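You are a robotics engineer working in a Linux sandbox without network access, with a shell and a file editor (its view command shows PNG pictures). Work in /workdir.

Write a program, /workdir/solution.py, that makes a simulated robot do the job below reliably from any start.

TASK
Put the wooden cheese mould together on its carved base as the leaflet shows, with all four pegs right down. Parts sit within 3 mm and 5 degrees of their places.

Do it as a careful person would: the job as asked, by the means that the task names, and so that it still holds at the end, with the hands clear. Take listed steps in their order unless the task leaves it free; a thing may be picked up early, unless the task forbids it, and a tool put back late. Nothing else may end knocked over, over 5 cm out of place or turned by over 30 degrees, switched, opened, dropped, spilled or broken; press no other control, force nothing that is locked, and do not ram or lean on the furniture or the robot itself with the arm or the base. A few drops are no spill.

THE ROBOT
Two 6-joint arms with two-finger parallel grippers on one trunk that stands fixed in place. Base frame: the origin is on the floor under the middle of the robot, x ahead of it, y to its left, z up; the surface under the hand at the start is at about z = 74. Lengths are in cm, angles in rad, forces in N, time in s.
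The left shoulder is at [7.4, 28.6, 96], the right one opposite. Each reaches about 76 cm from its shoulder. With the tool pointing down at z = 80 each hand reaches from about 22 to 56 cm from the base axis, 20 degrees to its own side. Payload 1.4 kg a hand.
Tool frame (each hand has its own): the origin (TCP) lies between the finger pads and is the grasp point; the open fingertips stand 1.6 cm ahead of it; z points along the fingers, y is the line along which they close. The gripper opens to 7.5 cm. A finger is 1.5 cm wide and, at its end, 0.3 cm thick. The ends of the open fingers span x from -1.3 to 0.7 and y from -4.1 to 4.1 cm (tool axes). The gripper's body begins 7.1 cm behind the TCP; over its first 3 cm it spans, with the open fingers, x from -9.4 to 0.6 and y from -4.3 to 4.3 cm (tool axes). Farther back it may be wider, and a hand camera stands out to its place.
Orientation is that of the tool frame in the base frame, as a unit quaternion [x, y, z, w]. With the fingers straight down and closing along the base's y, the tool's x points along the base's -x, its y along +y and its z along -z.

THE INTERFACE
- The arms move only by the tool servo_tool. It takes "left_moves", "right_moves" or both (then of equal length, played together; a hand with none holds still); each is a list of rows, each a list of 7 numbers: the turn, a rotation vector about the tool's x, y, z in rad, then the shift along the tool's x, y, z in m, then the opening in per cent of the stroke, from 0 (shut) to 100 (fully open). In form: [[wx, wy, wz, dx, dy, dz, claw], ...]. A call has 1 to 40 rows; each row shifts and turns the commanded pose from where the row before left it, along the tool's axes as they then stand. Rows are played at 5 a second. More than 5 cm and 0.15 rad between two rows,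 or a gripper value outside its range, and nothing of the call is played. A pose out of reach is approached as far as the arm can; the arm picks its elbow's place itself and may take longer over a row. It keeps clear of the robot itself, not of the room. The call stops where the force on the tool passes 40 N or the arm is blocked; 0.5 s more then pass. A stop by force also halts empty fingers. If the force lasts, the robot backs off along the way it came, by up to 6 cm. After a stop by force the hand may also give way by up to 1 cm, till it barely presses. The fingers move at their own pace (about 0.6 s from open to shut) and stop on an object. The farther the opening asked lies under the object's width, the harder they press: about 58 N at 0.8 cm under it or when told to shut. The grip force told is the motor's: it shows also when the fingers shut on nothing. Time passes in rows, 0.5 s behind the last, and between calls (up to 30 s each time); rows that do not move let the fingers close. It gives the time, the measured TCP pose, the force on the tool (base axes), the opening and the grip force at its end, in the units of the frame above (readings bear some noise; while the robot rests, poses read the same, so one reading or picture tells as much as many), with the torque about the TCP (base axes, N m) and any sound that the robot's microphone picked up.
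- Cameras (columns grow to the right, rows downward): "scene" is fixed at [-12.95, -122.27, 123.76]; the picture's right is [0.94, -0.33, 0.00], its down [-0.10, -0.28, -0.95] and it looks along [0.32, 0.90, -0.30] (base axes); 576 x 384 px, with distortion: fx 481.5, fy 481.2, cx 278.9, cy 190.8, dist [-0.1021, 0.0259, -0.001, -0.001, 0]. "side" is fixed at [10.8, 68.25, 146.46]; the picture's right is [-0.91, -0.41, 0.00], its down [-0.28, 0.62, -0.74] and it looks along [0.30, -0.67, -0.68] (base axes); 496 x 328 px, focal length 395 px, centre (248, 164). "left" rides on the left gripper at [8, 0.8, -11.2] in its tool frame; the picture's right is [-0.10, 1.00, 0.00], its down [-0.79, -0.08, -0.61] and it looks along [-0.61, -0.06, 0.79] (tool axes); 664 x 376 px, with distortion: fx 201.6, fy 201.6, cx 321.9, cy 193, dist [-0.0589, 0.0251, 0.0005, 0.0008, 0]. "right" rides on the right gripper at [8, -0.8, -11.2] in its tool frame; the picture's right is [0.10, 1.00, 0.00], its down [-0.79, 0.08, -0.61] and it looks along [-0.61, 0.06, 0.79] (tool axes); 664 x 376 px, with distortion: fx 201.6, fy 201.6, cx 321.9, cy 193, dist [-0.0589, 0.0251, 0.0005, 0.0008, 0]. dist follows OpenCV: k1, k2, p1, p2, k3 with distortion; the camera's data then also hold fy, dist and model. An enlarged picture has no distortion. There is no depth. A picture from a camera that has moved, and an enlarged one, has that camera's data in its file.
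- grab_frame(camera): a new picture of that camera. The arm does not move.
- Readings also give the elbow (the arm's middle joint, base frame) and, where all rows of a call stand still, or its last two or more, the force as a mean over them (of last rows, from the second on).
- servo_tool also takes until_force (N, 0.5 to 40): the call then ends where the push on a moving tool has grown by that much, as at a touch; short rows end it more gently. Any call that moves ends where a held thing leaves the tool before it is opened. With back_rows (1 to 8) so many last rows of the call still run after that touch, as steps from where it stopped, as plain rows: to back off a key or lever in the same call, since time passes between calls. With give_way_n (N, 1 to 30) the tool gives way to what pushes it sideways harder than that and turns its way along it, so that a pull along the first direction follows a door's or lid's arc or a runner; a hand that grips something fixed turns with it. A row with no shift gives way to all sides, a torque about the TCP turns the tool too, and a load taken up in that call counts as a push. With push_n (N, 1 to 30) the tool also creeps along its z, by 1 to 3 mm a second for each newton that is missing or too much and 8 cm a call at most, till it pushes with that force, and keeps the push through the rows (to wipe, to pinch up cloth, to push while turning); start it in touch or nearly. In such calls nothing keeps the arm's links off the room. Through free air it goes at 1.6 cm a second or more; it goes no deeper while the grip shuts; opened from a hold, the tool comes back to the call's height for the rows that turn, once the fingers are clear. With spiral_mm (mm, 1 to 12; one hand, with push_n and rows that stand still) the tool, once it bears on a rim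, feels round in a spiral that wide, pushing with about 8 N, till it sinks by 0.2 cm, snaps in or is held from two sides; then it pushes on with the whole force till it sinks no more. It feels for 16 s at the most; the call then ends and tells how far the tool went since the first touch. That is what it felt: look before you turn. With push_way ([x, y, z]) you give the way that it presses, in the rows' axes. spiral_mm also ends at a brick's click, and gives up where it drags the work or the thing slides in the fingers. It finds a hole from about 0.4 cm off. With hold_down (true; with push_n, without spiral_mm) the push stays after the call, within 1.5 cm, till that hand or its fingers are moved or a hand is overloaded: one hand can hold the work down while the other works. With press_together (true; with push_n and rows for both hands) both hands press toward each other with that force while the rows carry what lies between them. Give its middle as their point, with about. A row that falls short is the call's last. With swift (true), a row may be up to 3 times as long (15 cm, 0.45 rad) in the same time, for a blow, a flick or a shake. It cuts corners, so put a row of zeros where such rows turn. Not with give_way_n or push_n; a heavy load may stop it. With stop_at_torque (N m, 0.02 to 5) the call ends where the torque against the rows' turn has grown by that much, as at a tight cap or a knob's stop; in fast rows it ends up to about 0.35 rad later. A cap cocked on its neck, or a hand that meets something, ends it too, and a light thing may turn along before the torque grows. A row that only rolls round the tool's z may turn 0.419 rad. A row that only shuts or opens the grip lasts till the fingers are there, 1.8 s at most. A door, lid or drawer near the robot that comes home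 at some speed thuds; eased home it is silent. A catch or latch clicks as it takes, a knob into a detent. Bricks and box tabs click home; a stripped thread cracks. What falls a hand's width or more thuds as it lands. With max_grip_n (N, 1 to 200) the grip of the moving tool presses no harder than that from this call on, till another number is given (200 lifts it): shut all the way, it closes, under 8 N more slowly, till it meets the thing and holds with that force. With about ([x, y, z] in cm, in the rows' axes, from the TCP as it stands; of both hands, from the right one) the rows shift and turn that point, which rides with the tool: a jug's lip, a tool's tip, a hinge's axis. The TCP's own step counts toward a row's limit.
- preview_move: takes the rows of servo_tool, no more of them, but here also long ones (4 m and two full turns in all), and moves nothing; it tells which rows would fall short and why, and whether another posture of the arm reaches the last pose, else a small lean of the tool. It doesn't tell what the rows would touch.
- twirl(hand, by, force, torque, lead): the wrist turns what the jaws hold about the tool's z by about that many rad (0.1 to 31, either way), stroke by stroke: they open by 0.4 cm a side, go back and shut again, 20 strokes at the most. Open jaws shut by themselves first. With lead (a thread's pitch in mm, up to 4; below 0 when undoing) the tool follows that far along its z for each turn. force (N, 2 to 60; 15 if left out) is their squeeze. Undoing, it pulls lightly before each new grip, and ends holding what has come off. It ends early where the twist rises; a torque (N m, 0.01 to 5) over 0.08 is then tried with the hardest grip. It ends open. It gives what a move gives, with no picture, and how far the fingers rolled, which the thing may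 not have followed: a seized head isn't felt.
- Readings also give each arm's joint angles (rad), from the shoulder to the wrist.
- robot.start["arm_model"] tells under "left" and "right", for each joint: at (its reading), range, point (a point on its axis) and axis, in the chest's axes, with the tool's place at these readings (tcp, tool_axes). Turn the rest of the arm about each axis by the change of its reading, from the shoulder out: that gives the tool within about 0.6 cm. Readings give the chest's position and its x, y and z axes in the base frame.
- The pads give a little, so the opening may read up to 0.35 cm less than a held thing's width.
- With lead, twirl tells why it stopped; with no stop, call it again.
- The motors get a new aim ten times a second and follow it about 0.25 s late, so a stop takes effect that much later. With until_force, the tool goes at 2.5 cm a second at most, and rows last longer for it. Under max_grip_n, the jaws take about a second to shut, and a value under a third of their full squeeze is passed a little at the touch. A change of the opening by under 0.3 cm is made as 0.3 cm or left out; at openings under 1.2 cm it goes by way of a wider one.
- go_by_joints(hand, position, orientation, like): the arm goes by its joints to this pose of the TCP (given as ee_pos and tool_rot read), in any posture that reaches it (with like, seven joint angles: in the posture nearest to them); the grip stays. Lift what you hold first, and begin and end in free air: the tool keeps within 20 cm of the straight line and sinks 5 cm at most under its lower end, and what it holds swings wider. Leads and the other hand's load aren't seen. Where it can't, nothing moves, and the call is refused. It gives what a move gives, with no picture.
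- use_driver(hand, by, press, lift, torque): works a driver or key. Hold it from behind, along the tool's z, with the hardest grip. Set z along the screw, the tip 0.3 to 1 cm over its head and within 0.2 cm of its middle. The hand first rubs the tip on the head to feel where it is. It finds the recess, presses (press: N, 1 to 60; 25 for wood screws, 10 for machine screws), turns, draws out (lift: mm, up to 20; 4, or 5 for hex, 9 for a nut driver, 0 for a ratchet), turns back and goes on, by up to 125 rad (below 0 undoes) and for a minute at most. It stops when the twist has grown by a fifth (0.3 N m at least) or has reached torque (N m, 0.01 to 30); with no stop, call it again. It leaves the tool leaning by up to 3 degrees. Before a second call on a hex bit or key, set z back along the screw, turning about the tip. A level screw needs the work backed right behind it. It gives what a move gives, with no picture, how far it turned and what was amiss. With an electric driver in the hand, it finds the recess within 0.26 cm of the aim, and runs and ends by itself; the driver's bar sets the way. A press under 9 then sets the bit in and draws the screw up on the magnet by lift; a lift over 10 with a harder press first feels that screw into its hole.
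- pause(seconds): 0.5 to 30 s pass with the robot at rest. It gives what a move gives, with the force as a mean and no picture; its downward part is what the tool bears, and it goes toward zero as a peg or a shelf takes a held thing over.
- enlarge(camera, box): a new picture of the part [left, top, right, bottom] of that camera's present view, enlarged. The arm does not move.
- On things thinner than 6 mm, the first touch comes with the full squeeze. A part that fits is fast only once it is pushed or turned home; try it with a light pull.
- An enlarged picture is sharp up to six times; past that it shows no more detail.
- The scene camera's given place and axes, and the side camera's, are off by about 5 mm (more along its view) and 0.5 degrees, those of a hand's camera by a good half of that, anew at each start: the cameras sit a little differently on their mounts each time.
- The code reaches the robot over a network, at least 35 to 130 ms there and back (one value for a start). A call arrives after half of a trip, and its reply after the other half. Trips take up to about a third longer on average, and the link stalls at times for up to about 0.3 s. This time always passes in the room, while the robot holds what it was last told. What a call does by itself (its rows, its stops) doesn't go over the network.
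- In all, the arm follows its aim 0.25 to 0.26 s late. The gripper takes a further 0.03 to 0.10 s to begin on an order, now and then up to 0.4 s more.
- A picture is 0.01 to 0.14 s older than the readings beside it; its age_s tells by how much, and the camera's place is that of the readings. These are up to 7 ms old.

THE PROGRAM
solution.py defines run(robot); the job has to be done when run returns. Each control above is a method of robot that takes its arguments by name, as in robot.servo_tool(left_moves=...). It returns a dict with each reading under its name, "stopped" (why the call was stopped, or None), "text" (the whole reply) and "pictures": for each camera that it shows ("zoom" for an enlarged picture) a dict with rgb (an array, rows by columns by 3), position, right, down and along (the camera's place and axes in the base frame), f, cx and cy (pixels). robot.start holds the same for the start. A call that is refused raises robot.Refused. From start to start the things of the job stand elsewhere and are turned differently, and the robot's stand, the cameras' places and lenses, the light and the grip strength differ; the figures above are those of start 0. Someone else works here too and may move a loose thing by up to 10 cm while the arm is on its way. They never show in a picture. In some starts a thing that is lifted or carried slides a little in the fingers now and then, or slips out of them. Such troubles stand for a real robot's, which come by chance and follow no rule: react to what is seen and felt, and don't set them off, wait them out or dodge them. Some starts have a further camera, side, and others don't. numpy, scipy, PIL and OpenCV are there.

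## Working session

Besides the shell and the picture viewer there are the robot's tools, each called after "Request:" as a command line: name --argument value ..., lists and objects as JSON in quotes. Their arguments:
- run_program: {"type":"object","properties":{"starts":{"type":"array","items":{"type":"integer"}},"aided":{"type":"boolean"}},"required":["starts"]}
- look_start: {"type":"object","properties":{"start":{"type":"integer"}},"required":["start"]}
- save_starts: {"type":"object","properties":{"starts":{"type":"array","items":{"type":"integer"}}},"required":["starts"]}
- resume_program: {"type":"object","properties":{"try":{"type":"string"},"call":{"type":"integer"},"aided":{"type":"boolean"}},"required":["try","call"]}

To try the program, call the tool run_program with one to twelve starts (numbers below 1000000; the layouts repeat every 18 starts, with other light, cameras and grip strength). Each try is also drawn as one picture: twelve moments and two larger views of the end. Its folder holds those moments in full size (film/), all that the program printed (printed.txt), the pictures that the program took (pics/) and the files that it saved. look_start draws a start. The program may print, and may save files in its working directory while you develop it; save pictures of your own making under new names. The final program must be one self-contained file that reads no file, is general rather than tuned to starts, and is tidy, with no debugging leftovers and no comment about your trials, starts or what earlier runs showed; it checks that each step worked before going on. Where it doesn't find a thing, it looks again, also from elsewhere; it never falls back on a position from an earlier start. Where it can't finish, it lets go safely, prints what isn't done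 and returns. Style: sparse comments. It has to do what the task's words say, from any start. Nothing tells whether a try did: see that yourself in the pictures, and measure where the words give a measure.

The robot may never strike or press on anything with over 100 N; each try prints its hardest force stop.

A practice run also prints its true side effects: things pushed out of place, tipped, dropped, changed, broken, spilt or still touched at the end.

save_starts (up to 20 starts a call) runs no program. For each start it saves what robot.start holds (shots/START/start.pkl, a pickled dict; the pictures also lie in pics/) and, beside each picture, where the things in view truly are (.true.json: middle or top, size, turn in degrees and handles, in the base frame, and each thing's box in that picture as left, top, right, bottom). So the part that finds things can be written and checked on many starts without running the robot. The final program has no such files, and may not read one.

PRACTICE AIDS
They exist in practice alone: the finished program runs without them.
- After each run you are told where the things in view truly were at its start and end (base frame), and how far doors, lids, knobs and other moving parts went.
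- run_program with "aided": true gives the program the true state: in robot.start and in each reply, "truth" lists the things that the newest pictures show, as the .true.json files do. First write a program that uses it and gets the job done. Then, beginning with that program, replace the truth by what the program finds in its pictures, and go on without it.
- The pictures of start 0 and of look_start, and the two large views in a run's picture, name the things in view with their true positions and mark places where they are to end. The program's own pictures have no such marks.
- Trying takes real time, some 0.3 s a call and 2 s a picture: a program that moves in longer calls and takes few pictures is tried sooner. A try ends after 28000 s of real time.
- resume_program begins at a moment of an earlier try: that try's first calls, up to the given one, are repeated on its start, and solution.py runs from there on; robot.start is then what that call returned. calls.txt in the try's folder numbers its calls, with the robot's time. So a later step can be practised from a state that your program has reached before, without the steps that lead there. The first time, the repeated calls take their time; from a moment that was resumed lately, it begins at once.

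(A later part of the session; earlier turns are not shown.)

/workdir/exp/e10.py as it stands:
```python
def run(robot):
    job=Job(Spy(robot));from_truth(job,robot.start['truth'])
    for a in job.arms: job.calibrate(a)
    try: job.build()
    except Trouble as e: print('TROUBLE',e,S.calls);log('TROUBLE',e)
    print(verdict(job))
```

Request:
run_program --starts '[0,3,6,9,13,15]' --aided true

```text
start 0: the program ran to its end; ended at 196 s after 137 calls; force stops 0; side effects: mould side is still touched; picture: runs/026_start0/film.png
truly, at the start (base frame, cm): carved mould base middle [41.7, -7.4, 75.0], turned 173.0 degrees; tenon wall middle [23.1, 23.0, 77.0], turned -56.0 degrees; slotted wall middle [44.5, 29.7, 77.0], turned 178.0 degrees; tenon wall middle [30.8, -44.8, 77.0], turned -21.0 degrees; slotted wall middle [33.1, -26.1, 77.0], turned -121.0 degrees; mould peg middle [21.9, -0.7, 78.0], turned -89.0 degrees; mould peg middle [22.0, -4.7, 78.0], turned -89.0 degrees; mould peg middle [22.1, -8.7, 78.0], turned -89.0 degrees; mould peg middle [22.1, -12.7, 78.0], turned -89.0 degrees; peg block middle [22.0, -6.7, 75.6], turned -89.0 degrees; leaflet middle [67.3, -5.7, 87.3], turned -92.0 degrees
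truly, at the end (base frame, cm): carved mould base middle [41.7, -7.6, 75.0], turned 173.0 degrees; tenon wall middle [42.0, -1.8, 78.4], turned -7.0 degrees; slotted wall middle [44.5, 29.7, 77.0], turned 178.0 degrees; tenon wall middle [40.7, -13.3, 78.4], turned -7.0 degrees; slotted wall middle [50.6, -8.8, 78.5], turned -7.0 degrees; mould peg middle [21.9, -0.7, 78.0], turned -89.0 degrees; mould peg middle [22.0, -4.7, 78.0], turned -89.0 degrees; mould peg middle [22.1, -8.7, 78.0], turned -89.0 degrees; mould peg middle [22.1, -12.7, 78.0], turned -89.0 degrees; leaflet middle [67.3, -5.7, 87.3], turned -92.0 degrees; peg block middle [22.0, -6.7, 75.6], turned -89.0 degrees
TROUBLE a slotted wall does not go over the tenons 134
p11.87 p12.46 p13.47 p13.89 s3.18 s3.28 s37.61 t0.30 t0.41

start 3: the program ran to its end; ended at 28 s after 22 calls; force stops 0; side effects: none; picture: runs/026_start3/film.png
truly, at the start (base frame, cm): carved mould base middle [44.2, -3.0, 75.0], turned 127.0 degrees; tenon wall middle [19.0, 22.0, 77.0], turned -92.0 degrees; slotted wall middle [26.9, 25.9, 77.0], turned 29.0 degrees; tenon wall middle [24.4, -29.3, 77.0], turned -89.0 degrees; slotted wall middle [42.1, -29.3, 77.0], turned 70.0 degrees; mould peg middle [22.8, -3.6, 78.0], turned -92.0 degrees; mould peg middle [22.7, -7.6, 78.0], turned -92.0 degrees; mould peg middle [22.6, -11.6, 78.0], turned -92.0 degrees; mould peg middle [22.5, -15.6, 78.0], turned -92.0 degrees; peg block middle [22.6, -9.6, 75.6], turned -92.0 degrees; leaflet middle [72.4, -15.8, 87.3], turned -93.0 degrees
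truly, at the end (base frame, cm): carved mould base middle [44.2, -3.0, 75.0], turned 127.0 degrees; tenon wall middle [19.0, 22.0, 77.0], turned -92.0 degrees; slotted wall middle [26.9, 25.9, 77.0], turned 29.0 degrees; tenon wall middle [24.4, -29.3, 77.0], turned -89.0 degrees; slotted wall middle [42.1, -29.3, 77.0], turned 70.0 degrees; mould peg middle [22.8, -3.6, 78.0], turned -92.0 degrees; mould peg middle [22.7, -7.6, 78.0], turned -92.0 degrees; mould peg middle [22.6, -11.6, 78.0], turned -92.0 degrees; mould peg middle [22.5, -15.6, 78.0], turned -92.0 degrees; peg block middle [22.6, -9.6, 75.6], turned -92.0 degrees
TROUBLE the left hand missed the tenon wall 19
p12.85 p14.37 p16.73 p19.62 s22.42 s27.96 t27.41 t35.17

start 6: the program ran to its end; ended at 234 s after 151 calls; force stops 0; side effects: mould side is still touched; picture: runs/026_start6/film.png
truly, at the start (base frame, cm): carved mould base middle [51.8, 0.1, 75.0], turned 165.0 degrees; tenon wall middle [47.5, 23.2, 77.0], turned -1.0 degrees; slotted wall middle [46.0, 33.8, 77.0], turned 90.0 degrees; tenon wall middle [43.9, -25.5, 77.0], turned -145.0 degrees; slotted wall middle [52.4, -41.0, 77.0], turned -135.0 degrees; mould peg middle [30.0, -5.7, 78.0], turned -84.0 degrees; mould peg middle [30.5, -9.7, 78.0], turned -84.0 degrees; mould peg middle [30.9, -13.7, 78.0], turned -84.0 degrees; mould peg middle [31.3, -17.6, 78.0], turned -84.0 degrees; peg block middle [30.7, -11.7, 75.6], turned -84.0 degrees
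truly, at the end (base frame, cm): carved mould base middle [47.2, -2.8, 75.0], turned 141.0 degrees; tenon wall middle [50.6, 1.9, 78.4], turned -39.0 degrees; slotted wall middle [46.0, 33.8, 77.0], turned 90.0 degrees; tenon wall middle [43.3, -7.1, 78.4], turned -39.0 degrees; slotted wall middle [54.3, -8.6, 78.5], turned -39.0 degrees; mould peg middle [30.0, -5.7, 78.0], turned -84.0 degrees; mould peg middle [30.5, -9.7, 78.0], turned -84.0 degrees; mould peg middle [30.9, -13.7, 78.0], turned -84.0 degrees; mould peg middle [31.3, -17.6, 78.0], turned -84.0 degrees; peg block middle [30.7, -11.7, 75.6], turned -84.0 degrees; leaflet middle [79.3, -12.5, 87.3], turned -86.0 degrees
TROUBLE a slotted wall does not go over the tenons 148
p10.30 p13.09 p16.32 p8.63 s3.37 s33.15 t0.32 t0.33

start 9: the program ran to its end; ended at 336 s after 216 calls; force stops 0; side effects: mould side is still touched; picture: runs/026_start9/film.png
truly, at the start (base frame, cm): carved mould base middle [56.8, 7.3, 75.0], turned 16.0 degrees; tenon wall middle [40.5, 35.2, 77.0], turned -72.0 degrees; slotted wall middle [62.1, 35.8, 77.0], turned 48.0 degrees; tenon wall middle [40.4, -18.4, 77.0], turned 96.0 degrees; slotted wall middle [52.7, -17.7, 77.0], turned 19.0 degrees; mould peg middle [37.9, 18.9, 78.0], turned -89.0 degrees; mould peg middle [38.0, 14.9, 78.0], turned -89.0 degrees; mould peg middle [38.1, 10.9, 78.0], turned -89.0 degrees; mould peg middle [38.2, 6.9, 78.0], turned -89.0 degrees; peg block middle [38.0, 12.9, 75.6], turned -89.0 degrees
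truly, at the end (base frame, cm): carved mould base middle [52.7, 5.7, 75.0], turned 65.0 degrees; tenon wall middle [47.1, 7.1, 78.4], turned 65.0 degrees; slotted wall middle [57.0, 13.8, 78.6], turned 68.0 degrees; tenon wall middle [57.8, 2.7, 78.4], turned 65.0 degrees; slotted wall middle [52.7, -17.7, 77.0], turned 19.0 degrees; mould peg middle [37.9, 18.9, 78.0], turned -89.0 degrees; mould peg middle [38.0, 14.9, 78.0], turned -89.0 degrees; mould peg middle [38.1, 10.9, 78.0], turned -89.0 degrees; mould peg middle [38.2, 6.9, 78.0], turned -89.0 degrees; peg block middle [38.0, 12.9, 75.6], turned -89.0 degrees; leaflet middle [85.5, 20.4, 87.3], turned -81.0 degrees
TROUBLE a slotted wall does not go over the tenons 213
p11.32 p12.59 p13.36 p8.30 s18.36 s3.40 t0.57 t1.11

start 13: the program ran to its end; ended at 29 s after 22 calls; force stops 0; side effects: none; picture: runs/026_start13/film.png
truly, at the start (base frame, cm): carved mould base middle [41.8, -1.0, 75.0], turned -79.0 degrees; tenon wall middle [19.6, 13.8, 77.0], turned 90.0 degrees; slotted wall middle [37.9, 21.8, 77.0], turned 132.0 degrees; tenon wall middle [31.9, -41.8, 77.0], turned -111.0 degrees; slotted wall middle [38.6, -21.1, 77.0], turned 70.0 degrees; mould peg middle [25.2, 13.5, 78.0], turned -91.0 degrees; mould peg middle [25.1, 9.5, 78.0], turned -91.0 degrees; mould peg middle [25.1, 5.5, 78.0], turned -91.0 degrees; mould peg middle [25.0, 1.5, 78.0], turned -91.0 degrees; peg block middle [25.1, 7.5, 75.6], turned -91.0 degrees; leaflet middle [69.4, 4.7, 87.3], turned -97.0 degrees
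truly, at the end (base frame, cm): carved mould base middle [41.8, -1.0, 75.0], turned -79.0 degrees; tenon wall middle [19.6, 13.8, 77.0], turned 90.0 degrees; slotted wall middle [37.9, 21.8, 77.0], turned 132.0 degrees; tenon wall middle [31.9, -41.8, 77.0], turned -111.0 degrees; slotted wall middle [38.6, -21.1, 77.0], turned 70.0 degrees; mould peg middle [25.2, 13.5, 78.0], turned -91.0 degrees; mould peg middle [25.1, 9.5, 78.0], turned -91.0 degrees; mould peg middle [25.1, 5.5, 78.0], turned -91.0 degrees; mould peg middle [25.0, 1.5, 78.0], turned -91.0 degrees; peg block middle [25.1, 7.5, 75.6], turned -91.0 degrees
TROUBLE the left hand missed the tenon wall 19
p10.45 p10.77 p12.90 p9.78 s15.10 s17.39 t22.95 t39.93

start 15: the program ran to its end; ended at 231 s after 161 calls; force stops 0; side effects: mould side is still touched; picture: runs/026_start15/film.png
truly, at the start (base frame, cm): carved mould base middle [47.6, 10.9, 75.0], turned -53.0 degrees; tenon wall middle [31.5, 36.2, 77.0], turned 139.0 degrees; slotted wall middle [43.7, 42.5, 77.0], turned -162.0 degrees; tenon wall middle [48.0, -12.7, 77.0], turned -142.0 degrees; slotted wall middle [35.0, -30.1, 77.0], turned 88.0 degrees; mould peg middle [26.7, 14.5, 78.0], turned -83.0 degrees; mould peg middle [27.2, 10.5, 78.0], turned -83.0 degrees; mould peg middle [27.7, 6.6, 78.0], turned -83.0 degrees; mould peg middle [28.2, 2.6, 78.0], turned -83.0 degrees; peg block middle [27.4, 8.6, 75.6], turned -83.0 degrees; leaflet middle [74.2, 12.2, 87.3], turned -94.0 degrees
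truly, at the end (base frame, cm): carved mould base middle [47.5, 10.8, 75.0], turned -52.0 degrees; tenon wall middle [43.0, 7.2, 78.4], turned 128.0 degrees; slotted wall middle [43.7, 42.5, 77.0], turned -162.0 degrees; tenon wall middle [52.2, 14.3, 78.4], turned 128.0 degrees; slotted wall middle [53.9, 3.0, 78.4], turned 127.0 degrees; mould peg middle [26.7, 14.5, 78.0], turned -83.0 degrees; mould peg middle [27.2, 10.5, 78.0], turned -83.0 degrees; mould peg middle [27.7, 6.6, 78.0], turned -83.0 degrees; mould peg middle [28.2, 2.6, 78.0], turned -83.0 degrees; leaflet middle [74.2, 12.2, 87.3], turned -94.0 degrees; peg block middle [27.4, 8.6, 75.6], turned -83.0 degrees
TROUBLE a slotted wall does not go over the tenons 158
p11.66 p12.01 p12.60 p14.65 s27.17 s4.29 t0.09 t0.14
```

```bash
cd /workdir && wc -l src/*.py exp/devlog.py exp/e10.py && cat src/a_base.py src/b_shapes.py
```

```text
  111 src/a_base.py
  102 src/b_shapes.py
  250 src/c_fit.py
  172 src/d_arm.py
  170 src/e_world.py
  134 src/g_plan.py
  256 src/h_job.py
  115 exp/devlog.py
    6 exp/e10.py
 1316 total
import functools
import itertools

import cv2
import numpy as np
from scipy.spatial import ConvexHull
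from scipy.spatial.transform import Rotation as Rot

UP = np.array([0.0, 0.0, 1.0])
DEG = np.pi / 180


def pose(R=None, p=(0, 0, 0)):
    T = np.eye(4)
    if R is not None:
        T[:3, :3] = R
    T[:3, 3] = p
    return T


def inv(T):
    return pose(T[:3, :3].T, -T[:3, :3].T @ T[:3, 3])


def rotm(v):
    return cv2.Rodrigues(np.asarray(v, float))[0]


def rotv(R):
    return Rot.from_matrix(R[:3, :3]).as_rotvec()


def shift(x=0.0, y=0.0, z=0.0):
    return pose(None, (x, y, z))


def turn(x=0.0, y=0.0, z=0.0):
    return pose(rotm((x, y, z)))


def flat(x, y, z, yaw):
    return pose(rotm((0, 0, yaw)), (x, y, z))


def yaw_of(T):
    return np.arctan2(T[1, 0], T[0, 0])


def apply(T, pts):
    return np.asarray(pts, float) @ T[:3, :3].T + T[:3, 3]


def wrap(a, period=2 * np.pi):
    return (a + period / 2) % period - period / 2


def between(A, B, t):
    return pose(A[:3, :3] @ rotm(rotv(inv(A) @ B) * t), A[:3, 3] + t * (B[:3, 3] - A[:3, 3]))


def offset(A, B):
    """Shift and turn from A to B, in world axes."""
    return np.r_[B[:3, 3] - A[:3, 3], rotv(B[:3, :3] @ A[:3, :3].T)]


def moved(T, d):
    return pose(rotm(d[3:]) @ T[:3, :3], T[:3, 3] + d[:3])


DOWN = turn(y=np.pi)

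LOW = np.array([-2.58, -1.53, 0.035, -1.535, -1.535, -2.059])
HIGH = -LOW
HIGH[1:3] = 2.05, 3.05
UPPER, FORE, FORE_BEND = 26.4, np.hypot(24.5, 6.0), np.arctan2(6.0, 24.5)


def joints(side, T):
    """Azimuth, shoulder, elbow, wrist pitch, yaw and roll for tool poses; and the spare reach in cm."""
    x, z = T[..., :3, 0], T[..., :3, 2]
    w = T[..., :3, 3] - 16.63 * z - 4.4 * x - (6.0, 30.0 * side, 96.0)
    az = np.arctan2(w[..., 1], w[..., 0])
    out = np.stack([np.cos(az), np.sin(az), 0 * az], -1)
    lean = np.arctan2((z * out).sum(-1), -z[..., 2])
    q5 = np.arcsin(np.clip(z[..., 1] * out[..., 0] - z[..., 0] * out[..., 1], -1, 1))
    fwd = np.cos(lean)[..., None] * out + np.sin(lean)[..., None] * UP
    q6 = np.arctan2((x * np.cross(z, fwd)).sum(-1), -(x * fwd).sum(-1))
    r = np.hypot(w[..., 0], w[..., 1]) - 2.0 - 7.4 * np.sin(lean)
    h = w[..., 2] + 7.4 * np.cos(lean)
    d = np.hypot(r, h)
    bend = np.arccos(np.clip((d * d - UPPER ** 2 - FORE ** 2) / (2 * UPPER * FORE), -1, 0.98))
    q2 = np.arctan2(r, h) - np.arctan2(FORE * np.sin(bend), UPPER + FORE * np.cos(bend))
    q3 = bend + FORE_BEND
    return np.stack([az, q2, q3, np.pi - lean - q2 - q3, q5, q6], -1), UPPER + FORE - d


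def tool_pose(side, q):
    T = flat(6.0, 30.0 * side, 96.0, q[0]) @ shift(2.0) @ turn(y=q[1]) @ shift(z=UPPER) @ turn(y=q[2] - np.pi / 2)
    T = T @ shift(24.5, 0, 6.0) @ turn(y=q[3] - np.pi / 2) @ shift(z=-7.4) @ turn(x=q[4]) @ turn(z=q[5])
    return T @ shift(-4.4, 0, -16.63) @ DOWN


def jacobian(side, q, point=(0, 0, 0)):
    at = tool_pose(side, q) @ shift(*point)
    return np.array([offset(at, tool_pose(side, q + d) @ shift(*point)) for d in np.eye(6) * 1e-3]).T * 1e3


def leeway(side, T):
    """How far tool poses lie inside the arm's reach, in about cm; below 0 they are out of it."""
    q, spare = joints(side, T)
    return np.minimum(spare, 20 * np.minimum(q - LOW, HIGH - q).min(-1))


# ---------------------------------------------------------------- shapes (cm)

TABLE_Z = 74.0
DECK, BASE_H = 1.4, 2.0
WALL_H, THICK = 6.0, 1.6
SEAT = 5.82
HOLE_X, TENON_TOP = 7.2, 4.1
PEG_LEN, PEG_SHAFT = 7.0, 5.2
BLOCK_HOLES = (-6, -2, 2, 6)

GREY, PALE, ORANGE, BROWN, BLACK = range(5)
TINT = np.array([[0.0, 0.0], [0.16, 0.42], [0.5, 0.6], [0.5, 0.28], [0.03, 0.03]])


class Solid:
    """A convex piece: its planes, and its edges with the two planes that meet in each."""

    def __init__(self, pts):
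        self.pts = np.asarray(pts, float)
        hull = ConvexHull(self.pts)
        _, first, face = np.unique(hull.equations.round(4) + 0.0, axis=0, return_index=True, return_inverse=True)
        face = face.ravel()
        self.planes = hull.equations[first]
        self.edges = np.array([[*np.delete(tri, k), face[i], face[j]]
                               for i, tri in enumerate(hull.simplices)
                               for k, j in enumerate(hull.neighbors[i]) if j > i and face[i] != face[j]])


class Shape:
    """Convex pieces, and marks on them: segments (from, to) that are dark to their left, or thin dark lines."""

    def __init__(self, colour, pieces, marks=(), lines=()):
        self.colour = colour
        self.solids = [Solid(p) for p in pieces]
        self.marks = np.array(marks, float).reshape(-1, 2, 3)
        self.lines = np.array(lines, float).reshape(-1, 2, 3)
        self.pts = np.vstack([s.pts for s in self.solids])


def box(xs, ys, zs):
    return np.array([[x, y, z] for x in xs for y in ys for z in zs], float)


def ring(r, z, x=0.0, n=20):
    a = np.arange(n) * 2 * np.pi / n
    return np.c_[x + r * np.cos(a), r * np.sin(a), np.full(n, z)]


def loop(pts):
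    return list(zip(pts, np.roll(pts, -1, axis=0)))


def base_shape():
    z = (DECK, BASE_H)
    pieces = [box((-11.5, 11.5), (-9, 9), (0, DECK)), box((-4.92, 4.92), (-4.92, 4.92), z)]
    pieces += [box((-4.92, 4.92), (s * 6.72, s * 7.42), z) for s in (-1, 1)]
    petal = np.array([[0.34, 0, 0], [1.98, -0.6, 0], [3.95, 0, 0], [1.98, 0.6, 0]]) + BASE_H * UP
    star = [e for k in range(8) for e in loop(apply(turn(z=k * np.pi / 4), petal))]
    frame = loop(np.array([[1, 1, 0], [-1, 1, 0], [-1, -1, 0], [1, -1, 0]]) * 4.27 + BASE_H * UP)
    return Shape(ORANGE, pieces, star, frame)


def tenon_shape():
    pieces, holes = [box((-5, 5), (-0.8, 0.8), (0, WALL_H))], []
    for s in (-1, 1):
        pieces.append(np.vstack([box((s * 5, s * 8.6), (-0.8, 0.8), (1.9, TENON_TOP)), box((s * 9,), (-0.58, 0.58), (2.12, 3.88))]))
        holes += loop(ring(0.41, TENON_TOP, s * HOLE_X))
    return Shape(PALE, pieces, holes)


def slotted_shape():
    y, z = (-0.8, 0.8), (1.75, 4.25)
    pieces = [box((-8.6, 8.6), y, (0, z[0])), box((-8.6, 8.6), y, (z[1], WALL_H)), box((-4.92, 4.92), y, z)]
    return Shape(PALE, pieces + [box((s * 6.72, s * 8.6), y, z) for s in (-1, 1)])


def peg_shape():
    head = [ring(0.84, PEG_SHAFT)] + [ring(0.62 + 0.22 * np.cos(a), PEG_LEN - 0.22 + 0.22 * np.sin(a)) for a in np.arange(5) * np.pi / 8]
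    return Shape(BROWN, [np.vstack([ring(0.2, 0), ring(0.35, 0.55), ring(0.35, PEG_SHAFT)]), np.vstack(head)])


def block_shape():
    return Shape(PALE, [box((-8, 8), (-1.8, 1.8), (0, 3.2))], [e for x in BLOCK_HOLES for e in loop(ring(0.41, 3.2, x))])


# A finger in the tool frame: height behind the TCP, back edge, thickness.
FINGER = np.array([[-1.42, -0.44, 0.24], [-0.8, -1.06, 0.36], [0.8, -2.3, 0.61], [1.6, -2.81, 0.81], [3.2, -5.0, 1.46],
                   [4.7, -9.5, 1.95], [6.4, -9.5, 2.2]])


def finger_shape(side):
    cuts = [box((0.62, back), (0, side * thick), (-h,)) for h, back, thick in FINGER]
    return Shape(BLACK, [np.vstack(pair) for pair in zip(cuts, cuts[1:])])


BASE, TENON, SLOTTED, PEG, BLOCK = base_shape(), tenon_shape(), slotted_shape(), peg_shape(), block_shape()
FINGERS = {s: finger_shape(s) for s in (-1, 1)}
PALM = Shape(BLACK, [box((-9.5, 0.8), (-4.4, 4.4), (-9.2, -6.2)), box((-7.4, -1.4), (-3, 3), (-20, -9.2))])
STAND = Shape(BLACK, [box((-20, 16.4), (-41.5, 41.5), (77.4, 84.4))])
NAMES = {BASE: 'base', TENON: 'tenon wall', SLOTTED: 'slotted wall', PEG: 'peg', BLOCK: 'peg block', STAND: 'stand'}
```

```bash
cd /workdir && cat src/c_fit.py src/d_arm.py
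```

```text
# ---------------------------------------------------------------- fitting shapes to pictures

class View:
    """An undistorted picture with its camera."""

    def __init__(self, pic):
        R = np.array([pic['right'], pic['down'], pic['along']], float).T
        u, _, vt = np.linalg.svd(R)
        self.C = pose(u @ vt, pic['position'])
        self.f, self.c = float(pic['f']), np.array([pic['cx'], pic['cy']], float)
        rgb = np.ascontiguousarray(pic['rgb'][..., :3])
        self.size = np.array(rgb.shape[1::-1])
        self.K = np.array([[self.f, 0, self.c[0]], [0, pic.get('fy', self.f), self.c[1]], [0, 0, 1]])
        self.dist = np.array(pic.get('dist', np.zeros(5)), float)
        if self.dist.any():
            ideal = np.array([[self.f, 0, self.c[0]], [0, self.f, self.c[1]], [0, 0, 1]])
            maps = cv2.initUndistortRectifyMap(self.K, self.dist, None, ideal, tuple(map(int, self.size)), cv2.CV_32FC1)
            rgb = cv2.remap(rgb, *maps, cv2.INTER_LINEAR, borderMode=cv2.BORDER_REPLICATE)
        self.rgb = rgb
        self.soft = cv2.GaussianBlur(rgb.astype(np.float32), (0, 0), 0.8)

    def project(self, X):
        return X[..., :2] / np.maximum(X[..., 2:], 0.5) * self.f + self.c

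    def rays(self, uv):
        return np.concatenate([(uv - self.c) / self.f, np.ones(uv.shape[:-1] + (1,))], axis=-1)

    def inside(self, uv, margin=0):
        return ((uv > margin) & (uv < self.size - 1 - margin)).all(axis=-1)


def sample(image, uv):
    return cv2.remap(image, uv.astype(np.float32), None, cv2.INTER_LINEAR, borderMode=cv2.BORDER_REPLICATE)


class Item:
    """A shape in a fit. Its pose is in the world, or in the camera if it rides along.
    slack (shift, turn; in its own axes, about pivot) is how far the fit may move it."""

    def __init__(self, shape, T, slack=0.0, rides=False, used=True, pivot=(0, 0, 0)):
        self.shape, self.T, self.rides, self.used = shape, T.copy(), rides, used
        self.slack = np.maximum(np.ones(6) * slack, 1e-4)
        self.pivot = shift(*pivot)
        self.seen = self.found = 0

    @property
    def share(self):
        return self.found / max(self.seen, 1)


def seen_from(C, items):
    return [item.T if item.rides else inv(C) @ item.T for item in items]


def tint(rgb):
    v = np.log(rgb + 6.0)
    return np.stack([v[..., 0] - v[..., 1], v[..., 1] - v[..., 2]], axis=-1)


def cast(rays, items, poses, grow=0.0):
    """Depth, item number and face normal of what each ray from the camera meets first."""
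    depth, who, normal = np.full(len(rays), 1e3), np.full(len(rays), -1), np.zeros((len(rays), 3))
    unit = rays / np.linalg.norm(rays, axis=1, keepdims=True)
    for k, (item, T) in enumerate(zip(items, poses)):
        for solid in item.shape.solids:
            pts = apply(T, solid.pts)
            mid = pts.mean(0)
            reach = np.linalg.norm(pts - mid, axis=1).max() + 2 * grow
            near = np.flatnonzero(mid @ mid - np.maximum(unit @ mid, 0) ** 2 < reach ** 2)
            if not len(near):
                continue
            n = solid.planes[:, :3] @ T[:3, :3].T
            slope = rays[near] @ n.T
            slope[np.abs(slope) < 1e-9] = 1e-9
            t = (n @ T[:3, 3] - solid.planes[:, 3] + grow) / slope
            entries = np.where(slope < 0, t, -1e9)
            enter, leave = entries.max(1), np.where(slope > 0, t, 1e9).min(1)
            hit = (enter < leave) & (enter > 0.5) & (enter < depth[near])
            i = near[hit]
            depth[i], who[i], normal[i] = enter[hit], k, n[entries.argmax(1)[hit]]
    return depth, who, normal


EDGE, MARK, LINE = range(3)


def segments(shape, eye):
    """The shape's segments that can show from eye (in its frame), and their kinds."""
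    segs, kinds = [], []
    for solid in shape.solids:
        front = solid.planes[:, :3] @ eye + solid.planes[:, 3] > 0
        a, b = solid.edges[:, 2], solid.edges[:, 3]
        sharp = (solid.planes[a, :3] * solid.planes[b, :3]).sum(1) < 0.88
        segs.append(solid.pts[solid.edges[(front[a] != front[b]) | (front[a] & sharp), :2]])
        kinds += [EDGE] * len(segs[-1])
    for flat_segs, kind in ((shape.marks, MARK), (shape.lines, LINE)):
        segs.append(flat_segs[flat_segs[:, 0, 2] < eye[2] - 1])
        kinds += [kind] * len(segs[-1])
    return np.vstack(segs), np.array(kinds)


def outline(view, items, poses, pitch=6.0):
    """Points along the visible edges: place in their item, item, pixel, normal, kind, step in tint, weight."""
    parts = []
    for k, (item, T) in enumerate(zip(items, poses)):
        if not item.used:
            continue
        segs, kinds = segments(item.shape, inv(T)[:3, 3])
        ends = apply(T, segs)
        span = np.diff(view.project(ends), axis=1)[:, 0]
        length = np.linalg.norm(span, axis=1)
        count = np.where((ends[..., 2].min(1) > 1) & (length > 0.5), np.minimum(np.ceil(length / pitch), 150), 0).astype(int)
        i = np.repeat(np.arange(len(segs)), count)
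        t = (np.arange(len(i)) - np.repeat(np.cumsum(count) - count, count) + 0.5) / count[i]
        X = segs[i, 0] + t[:, None] * (segs[i, 1] - segs[i, 0])
        n = span[i, ::-1] * (1, -1) / length[i, None]
        parts.append((X, np.full(len(i), k), apply(T, X), n, kinds[i], np.minimum(length[i] / count[i] / pitch, 1)))
    X, own, Xc, n, kind, weight = map(np.concatenate, zip(*parts))
    uv = view.project(Xc)
    keep = view.inside(uv, 4)
    X, own, Xc, n, kind, weight, uv = (v[keep] for v in (X, own, Xc, n, kind, weight, uv))
    rays = view.rays(np.vstack([uv, uv - 1.5 * n, uv + 1.5 * n]))
    depth, who, normal = (v.reshape(3, len(uv), *v.shape[1:]) for v in cast(rays, items, poses))
    colour = np.array([item.shape.colour for item in items] + [GREY])[who]
    gap = ((rays.reshape(3, -1, 3)[2] * depth[2, :, None] - rays.reshape(3, -1, 3)[1] * depth[1, :, None]) * normal[1]).sum(1)
    smooth = ((normal[1] * normal[2]).sum(1) > 0.88) & (np.abs(gap) < 0.2) & (colour[1] == colour[2])
    keep = (depth[0] > Xc[:, 2] - 0.12) & ((who[1] == own) | (who[2] == own)) & ((kind != EDGE) | ~smooth)
    gripper = [k for k, item in enumerate(items) if item.shape.colour == BLACK]
    if gripper:
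        hidden = cast(rays[:len(uv)], [items[k] for k in gripper], [poses[k] for k in gripper], 0.15)[0] < Xc[:, 2]
        keep &= ~hidden | np.isin(own, gripper)
    step = TINT[colour[2]] - TINT[colour[1]]
    dark = (colour[2] >= BROWN).astype(int) - (colour[1] >= BROWN)
    return tuple(v[keep] for v in (X, own, uv, n, kind, step, dark, weight))


def suits(rise, change, kind, step, dark):
    """How well (0 to 1) steps in brightness and tint suit each point of an outline."""
    size = np.linalg.norm(step, axis=1)[:, None]
    match = (change[..., 0] * step[:, :1] + change[..., 1] * step[:, 1:]) / np.maximum(size, 0.1) ** 2
    suit = np.where(size > 0.1, np.clip((match - 0.12) / 0.35, 0, 1), np.clip(5 * np.abs(rise) - 0.1, 0, 0.5))
    suit = np.maximum(suit, np.clip((-rise * dark[:, None] - 0.05) / 0.3, 0, 0.8))
    return np.where((kind == MARK)[:, None], np.clip((-rise - 0.03) / 0.12, 0, 1), suit)


def scan(view, items, poses, chosen, moves, reach):
    """How well the chosen items' edges lie within reach (pixels) of the picture's after each move (camera frame)."""
    X, own, _, n, kind, step, dark, weight = outline(view, items, poses, 9.0)
    keep = np.isin(own, chosen) & (kind != LINE)
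    if keep.sum() < 6:
        return np.zeros(len(moves))
    X, own, n, kind, step, dark, weight = (v[keep] for v in (X, own, n, kind, step, dark, weight))
    Xc = np.einsum('nij,nj->ni', np.array(poses)[own], np.c_[X, np.ones(len(X))])
    uv = view.project((Xc @ moves[:, :3].reshape(-1, 4).T).reshape(len(X), -1, 3).astype(np.float32))
    shade = cv2.GaussianBlur(np.dstack([np.log(view.soft.mean(2) + 12), tint(view.soft)]), (0, 0), reach / 2.5)
    change = sample(shade, uv + reach * n[:, None]) - sample(shade, uv - reach * n[:, None])
    suit = np.where(view.inside(uv), suits(0.7 * change[..., 0], 0.6 * change[..., 1:], kind, step, dark), 0.3)
    return weight @ suit / weight.sum()


def grid(*ranges):
    """Small moves (shift, turn) on a grid; each range is (axis, extent, step)."""
    axes = [np.zeros(1)] * 6
    for axis, extent, step in ranges:
        axes[axis] = np.arange(-(n := round(extent / step)), n + 1) * step
    v = np.stack(np.meshgrid(*axes), -1).reshape(-1, 6)
    moves = np.tile(np.eye(4), (len(v), 1, 1))
    moves[:, :3, :3], moves[:, :3, 3] = Rot.from_rotvec(v[:, 3:]).as_matrix(), v[:, :3]
    return moves


def edge_candidates(view, uv, n, kind, step, dark, window):
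    """Offsets along each normal at which the picture has an edge, and how well each suits (0 to 1)."""
    s = np.arange(-window - 4, window + 5)
    line = uv[:, None] + s[None, :, None] * n[:, None]
    along = n[:, None, ::-1] * (1, -1)
    rgb = sum(sample(view.soft, line + k * along) for k in (-1.5, 0, 1.5)) / 3
    lum = np.log(rgb.mean(2) + 12)
    slope = np.linalg.norm(rgb[:, 4:-2] - rgb[:, 2:-4], axis=2)
    trough = (lum[:, :-6] + lum[:, 6:]) / 2 - lum[:, 3:-3]
    peaks = np.where((kind == LINE)[:, None], trough, slope)
    a, b, c = peaks[:, :-2], peaks[:, 1:-1], peaks[:, 2:]
    offset = s[4:-4] + np.clip(0.5 * (a - c) / np.minimum(a - 2 * b + c, -1e-6), -0.5, 0.5)
    hue = tint(rgb)
    suit = suits(lum[:, 6:-2] - lum[:, 2:-6], hue[:, 7:-1] - hue[:, 1:-7], kind, step, dark)
    thin = np.minimum(lum[:, 1:-7], lum[:, 7:-1]) - lum[:, 4:-4]
    suit = np.where((kind == LINE)[:, None], np.clip((thin - 0.02) / 0.08, 0, 1), suit)
    strongest = cv2.dilate(b.astype(np.float32), np.ones((1, 7), np.uint8))
    suit = suit * ((b > a) & (b >= c)) * (b / np.maximum(strongest, 1e-6)) ** 2 * view.inside(line[:, 4:-4], 1)
    best = np.argsort(-suit, axis=1)[:, :6]
    return np.take_along_axis(offset, best, 1), np.take_along_axis(suit, best, 1)


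def twist(v):
    return pose(rotm(v[3:]), v[:3])


def fit(view, C, items, slack, pivot, windows=(24, 12, 6, 4)):
    """Moves the camera C (by about slack, in the axes of the pose pivot) and the items till their edges
    lie on the picture's. Gives the camera's pose."""
    sigma = np.concatenate([np.maximum(np.ones(6) * slack, 1e-4)] + [item.slack for item in items])
    x = np.zeros(len(sigma))
    rides = np.array([item.rides for item in items])
    eye = inv(C) @ pivot

    def frames():
        world = eye @ twist(x[:6])
        own = [(np.eye(4) if item.rides else world @ inv(pivot)) @ item.T @ item.pivot @ twist(x[6 * k + 6:6 * k + 12])
               for k, item in enumerate(items)]
        return world, own, [F @ inv(item.pivot) for F, item in zip(own, items)]

    own, weight, good = np.zeros(0, int), np.zeros(0), np.zeros(0)
    for window in windows:
        X, own, uv, n, kind, step, dark, weight = outline(view, items, frames()[2])
        good = np.zeros(len(X))
        if len(X) < 8:
            break
        offset, suit = edge_candidates(view, uv, n, kind, step, dark, window)
        goal = (uv * n).sum(1)[:, None] + offset
        for width in np.geomspace(window / 2.5, max(window / 8, 0.8), 6):
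            world, pivots, poses = frames()
            P = np.array(poses)[own]
            Xc = np.einsum('nij,nj->ni', P[:, :3, :3], X) + P[:, :3, 3]
            miss = goal - (view.project(Xc) * n).sum(1)[:, None]
            w = suit * np.exp(-0.5 * (miss / width) ** 2)
            total = w.sum(1)
            r = (w * miss).sum(1) / (total + 1e-9)
            w = weight * total / (total + 0.15) * np.maximum(suit.max(1), 0.2) / (2.0 * width) ** 2
            grad = np.c_[n, -(n * Xc[:, :2]).sum(1) / Xc[:, 2]] * view.f / Xc[:, 2:]
            J = np.zeros((len(X), len(x)))
            for k, (F, rows) in enumerate([(world, ~rides[own])] + [(F, own == k) for k, F in enumerate(pivots)]):
                lever = np.cross(Xc[rows] - F[:3, 3], grad[rows])
                J[rows, 6 * k:6 * k + 6] = np.c_[grad[rows] @ F[:3, :3], lever @ F[:3, :3]]
            H = (J.T * w) @ J + np.diag(sigma ** -2.0)
            x += np.linalg.solve(H, J.T @ (w * r) - x / sigma ** 2)
            good = (suit * (np.abs(miss) < 1.6)).max(1) > 0.15
        weight = weight * np.where((kind == EDGE) & ~step.any(1), 0.3, 1)
    for k, item in enumerate(items):
        item.T = item.T @ item.pivot @ twist(x[6 * k + 6:6 * k + 12]) @ inv(item.pivot)
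        item.seen, item.found = weight[own == k].sum(), (weight * good)[own == k].sum()
    return pivot @ inv(eye @ twist(x[:6]))


def gripper_items(mount, gap, used=False):
    """The gripper as its own camera sees it; mount is the camera's pose in the tool."""
    T = inv(mount)
    return [Item(FINGERS[s], T @ shift(y=s * gap / 2), rides=True, used=used) for s in (-1, 1)] + [
        Item(PALM, T, rides=True, used=False)]


# ---------------------------------------------------------------- one arm

class Trouble(Exception):
    """A step did not go as it should."""


class Dropped(Trouble):
    pass


# Per joint: how far the command must lead before it moves, and how much a small step scatters.
FRICTION = np.array([0.7, 1.8, 1.15, 0.8, 0.8, 0.85]) * DEG
SCATTER = np.array([0.12, 0.25, 0.3, 0.1, 0.07, 0.3]) * DEG
STIFFNESS = np.array([80, 80, 80, 10, 10, 10]) * 100.0
MOVING = np.array([[k >> j & 1 for j in range(6)] for k in range(1, 64)], float)


class Arm:
    """Poses given to it are true ones; `error` (in axes that swing with the arm) leads there from the readings."""

    def __init__(self, robot, name):
        self.robot, self.name, self.side = robot, name, 1 if name == 'left' else -1
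        self.take(robot.start)
        self.command = self.read
        self.lens = View(robot.start['pictures'][name])
        self.mount = inv(self.read) @ self.lens.C
        self.camera_as_read = self.mount.copy()
        self.error = np.zeros(6)
        self.claw = 100.0
        self.stick = FRICTION * [[1, 1.1, 1, 0.9, 0.9, 0.9], [1, 0.9, 1, 0.9, 1, 1]]
        self.held = self.grip = None

    def take(self, reply):
        signs = (-self.side, 1, 1, 1, self.side, self.side)
        self.q = (np.delete(reply[self.name + '_joint angles'], 2) - (0, 0, 0, 0, np.pi / 2, 0)) * signs
        self.blend(pose(Rot.from_quat(reply[self.name + '_tool_rot']).as_matrix(), reply[self.name + '_ee_pos']))
        self.gap = reply[self.name + '_finger_gap']

    def blend(self, T, point=(0, 0, 0)):
        """Refines the joint angles by a reading of the tool's pose, which is best at the given point."""
        weight = np.repeat((0.07, 0.5), 3)
        J = jacobian(self.side, self.q, point) * weight[:, None]
        miss = offset(tool_pose(self.side, self.q) @ shift(*point), T @ shift(*point)) * weight
        self.q = self.q + np.linalg.solve(J.T @ J + np.eye(6), J.T @ miss)
        self.read = tool_pose(self.side, self.q)

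    def swing(self, T):
        return np.kron(np.eye(2), rotm((0, 0, np.arctan2(T[1, 3] - 30 * self.side, T[0, 3] - 6))))

    @property
    def T(self):
        return moved(self.read, self.swing(self.read) @ self.error)

    def correct(self, T):
        self.error = self.swing(self.read).T @ offset(self.read, T)

    def angles(self, T):
        """The joint readings at which the tool truly is at T."""
        return joints(self.side, moved(T, -self.swing(T) @ self.error))[0]

    def play(self, qs, **options):
        rows, poses, last = [], [], self.command
        for q in qs:
            goal = tool_pose(self.side, np.clip(q, LOW + (0, 0, FORE_BEND, 0, 0, 0), HIGH))
            d = offset(last, goal)
            n = int(max(np.linalg.norm(d[:3]) / 4.8, np.linalg.norm(d[3:]) / 0.145)) + 1
            for T in [between(last, goal, k / n) for k in range(1, n + 1)]:
                step = inv(last) @ T
                rows.append([*map(float, rotv(step)), *map(float, step[:3, 3] / 100), float(self.claw)])
                poses.append(last := T)
        for i in range(0, len(rows), 40):
            reply = self.robot.servo_tool(**{self.name + '_moves': rows[i:i + 40]}, **options)
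            self.take(reply)
            self.command = self.read if reply['stopped'] else poses[i:i + 40][-1]
            if self.held and self.gap < (0.3 if self.held.shape is BASE else 0.9):
                raise Dropped(f'a {self.held.name} slipped out of the {self.name} hand')
            if reply['stopped']:
                raise Trouble(reply['stopped'])

    def follow(self, qs, hold=2):
        """Plays joint angles, each ahead by the friction that holds its joint back."""
        qs = np.array(qs)
        lead, leads = np.zeros(6), []
        for step in np.diff(qs, axis=0, prepend=[self.q]):
            lead = np.clip(lead + 2.5 * step, -0.75 * self.stick[0], 0.75 * self.stick[1])
            leads.append(lead)
        self.play([*(qs + leads), *[qs[-1] + lead] * hold, qs[-1]])

    def stretch(self, A, B, pace, swing=False):
        """Poses from A to B, eased in and out: on a straight line, or by the joints."""
        qa, qb = joints(self.side, np.array([A, B]))[0]
        size = max(np.linalg.norm(B[:3, 3] - A[:3, 3]) / pace, np.abs(qb - qa).max() / 0.11 if swing else 0,
                   np.linalg.norm(rotv(inv(A) @ B)) / 0.11)
        t = np.arange(1, (n := int(1.25 * size) + 1) + 1) / n
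        t = 0.5 * t + 0.25 * (1 - np.cos(np.pi * t))
        return [tool_pose(self.side, qa + s * (qb - qa)) if swing else between(A, B, s) for s in t]

    def slide(self, *goals, pace=1.5):
        poses = [self.T, *goals]
        self.follow([self.angles(T) for A, B in zip(poses, poses[1:]) for T in self.stretch(A, B, pace)])

    def settle(self, goal, point=(0, 0, 0), tol=(0.15, 0.15, 0.2, 0.02, 0.02, 0.02), axes=np.eye(4), above=0.0, tries=8,
               free=True):
        """Nudges the joints over their friction till the tool's `point` is within tol (along axes) of goal's,
        or that far above it on the arc along which the shoulder alone lowers it."""
        tol = np.asarray(tol, float)
        for left in range(tries, -1, -1):
            J = jacobian(self.side, self.q, point)
            miss = offset(self.T @ shift(*point), goal @ shift(*point))
            scale = np.kron(np.eye(2), axes[:3, :3].T) / tol[:, None]
            if above:
                scale = scale @ (np.eye(6) - np.outer(J[:, 1] / J[2, 1] - np.eye(6)[2], np.eye(6)[2]))
                miss += above * J[:, 1] / J[2, 1]
            miss, J = scale @ miss, scale @ J
            if np.abs(miss).max() < 1 or not left:
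                return np.abs(miss).max() < 1
            A = J * MOVING[:, None]
            dq = np.linalg.solve(A.swapaxes(1, 2) @ A + np.diag(0.002 / SCATTER ** 2), (miss @ A)[..., None])[..., 0]
            cost = ((dq @ J.T - miss) ** 2).sum(1) + 0.3 * ((A * (SCATTER + 0.25 * np.abs(dq))[:, None]) ** 2).sum((1, 2))
            self.nudge(dq[np.argmin(cost + 0.1 * MOVING.sum(1))], free)

    def nudge(self, dq, learn):
        q, way, moving = self.q, (dq > 0).astype(int), np.abs(dq) > 0.02 * DEG
        stick = self.stick[way, range(6)]
        if np.abs(dq).max() < 0.5 * DEG:
            self.play([q + moving * (1.5 * np.sign(dq) * stick + 1.6 * dq), q + dq])
        else:
            self.play([q + moving * (np.sign(dq) * stick + 0.8 * dq)] * 3 + [q + 0.8 * dq])
        got = (self.q - q) * np.sign(dq)
        lack = np.where(got < np.minimum(0.05 * DEG, 0.4 * np.abs(dq)), 0.1 * FRICTION, 0.5 * (np.abs(dq) - got))
        stick = stick + learn * moving * np.clip(lack, -0.15 * FRICTION, 0.15 * FRICTION)
        self.stick[way, range(6)] = np.clip(stick, 0.4 * FRICTION, 1.8 * FRICTION)

    def sink(self, depth):
        """Lowers the hand by the shoulder alone; friction holds the other joints where they are."""
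        q, way = self.q, np.eye(6)[1]
        dq = -depth / jacobian(self.side, q)[2, 1]
        lead = np.sign(dq) * self.stick[int(dq > 0), 1]
        self.play([q + way * (lead + s * dq) for s in (0, 0.3, 0.6, 0.9, 0.9)] + [q + way * dq])

    def press(self, goal, force, point):
        """Eases the command to where the tool, held at goal, bears with this force (world axes) at its point."""
        q = self.angles(goal)
        J = jacobian(self.side, q, point)
        way = np.linalg.solve(J, np.r_[force / np.linalg.norm(force), 0, 0, 0])
        end = q + force @ J[:3] / STIFFNESS + np.clip(way, -0.6 * self.stick[0], 0.6 * self.stick[1])
        start = joints(self.side, self.command)[0]
        self.play([start + s * (end - start) for s in (0.25, 0.5, 0.75, 1, 1)])

    def relax(self):
        start = joints(self.side, self.command)[0]
        self.play([start + s * (self.q - start) for s in (0.4, 0.8, 1)])

    def set_claw(self, width, **options):
        self.claw = float(np.clip(width / 7.5 * 100, 0, 100))
        self.play([self.q] * 4, **options)

    def picture(self, pts=None):
        """A picture from the hand's camera; enlarged round pts (world) if given."""
        if pts is None:
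            view = View(self.robot.grab_frame(camera=self.name)['pictures'][self.name])
        else:
            X = apply(inv(self.T @ self.mount), pts)
            X[:, 2] = np.maximum(X[:, 2], np.maximum(0.5 * np.hypot(X[:, 0], X[:, 1]), 1))
            uv = cv2.projectPoints(X, np.zeros(3), np.zeros(3), self.lens.K, self.lens.dist)[0][:, 0]
            lo, hi = np.clip(uv.min(0), 0, self.lens.size - 60), np.clip(uv.max(0), 60, self.lens.size)
            frame = [int(v) for v in (*lo, *np.maximum(hi, lo + 40))]
            view = View(self.robot.enlarge(camera=self.name, box=frame)['pictures']['zoom'])
        self.blend(view.C @ inv(self.camera_as_read), self.camera_as_read[:3, 3])
        return view
```

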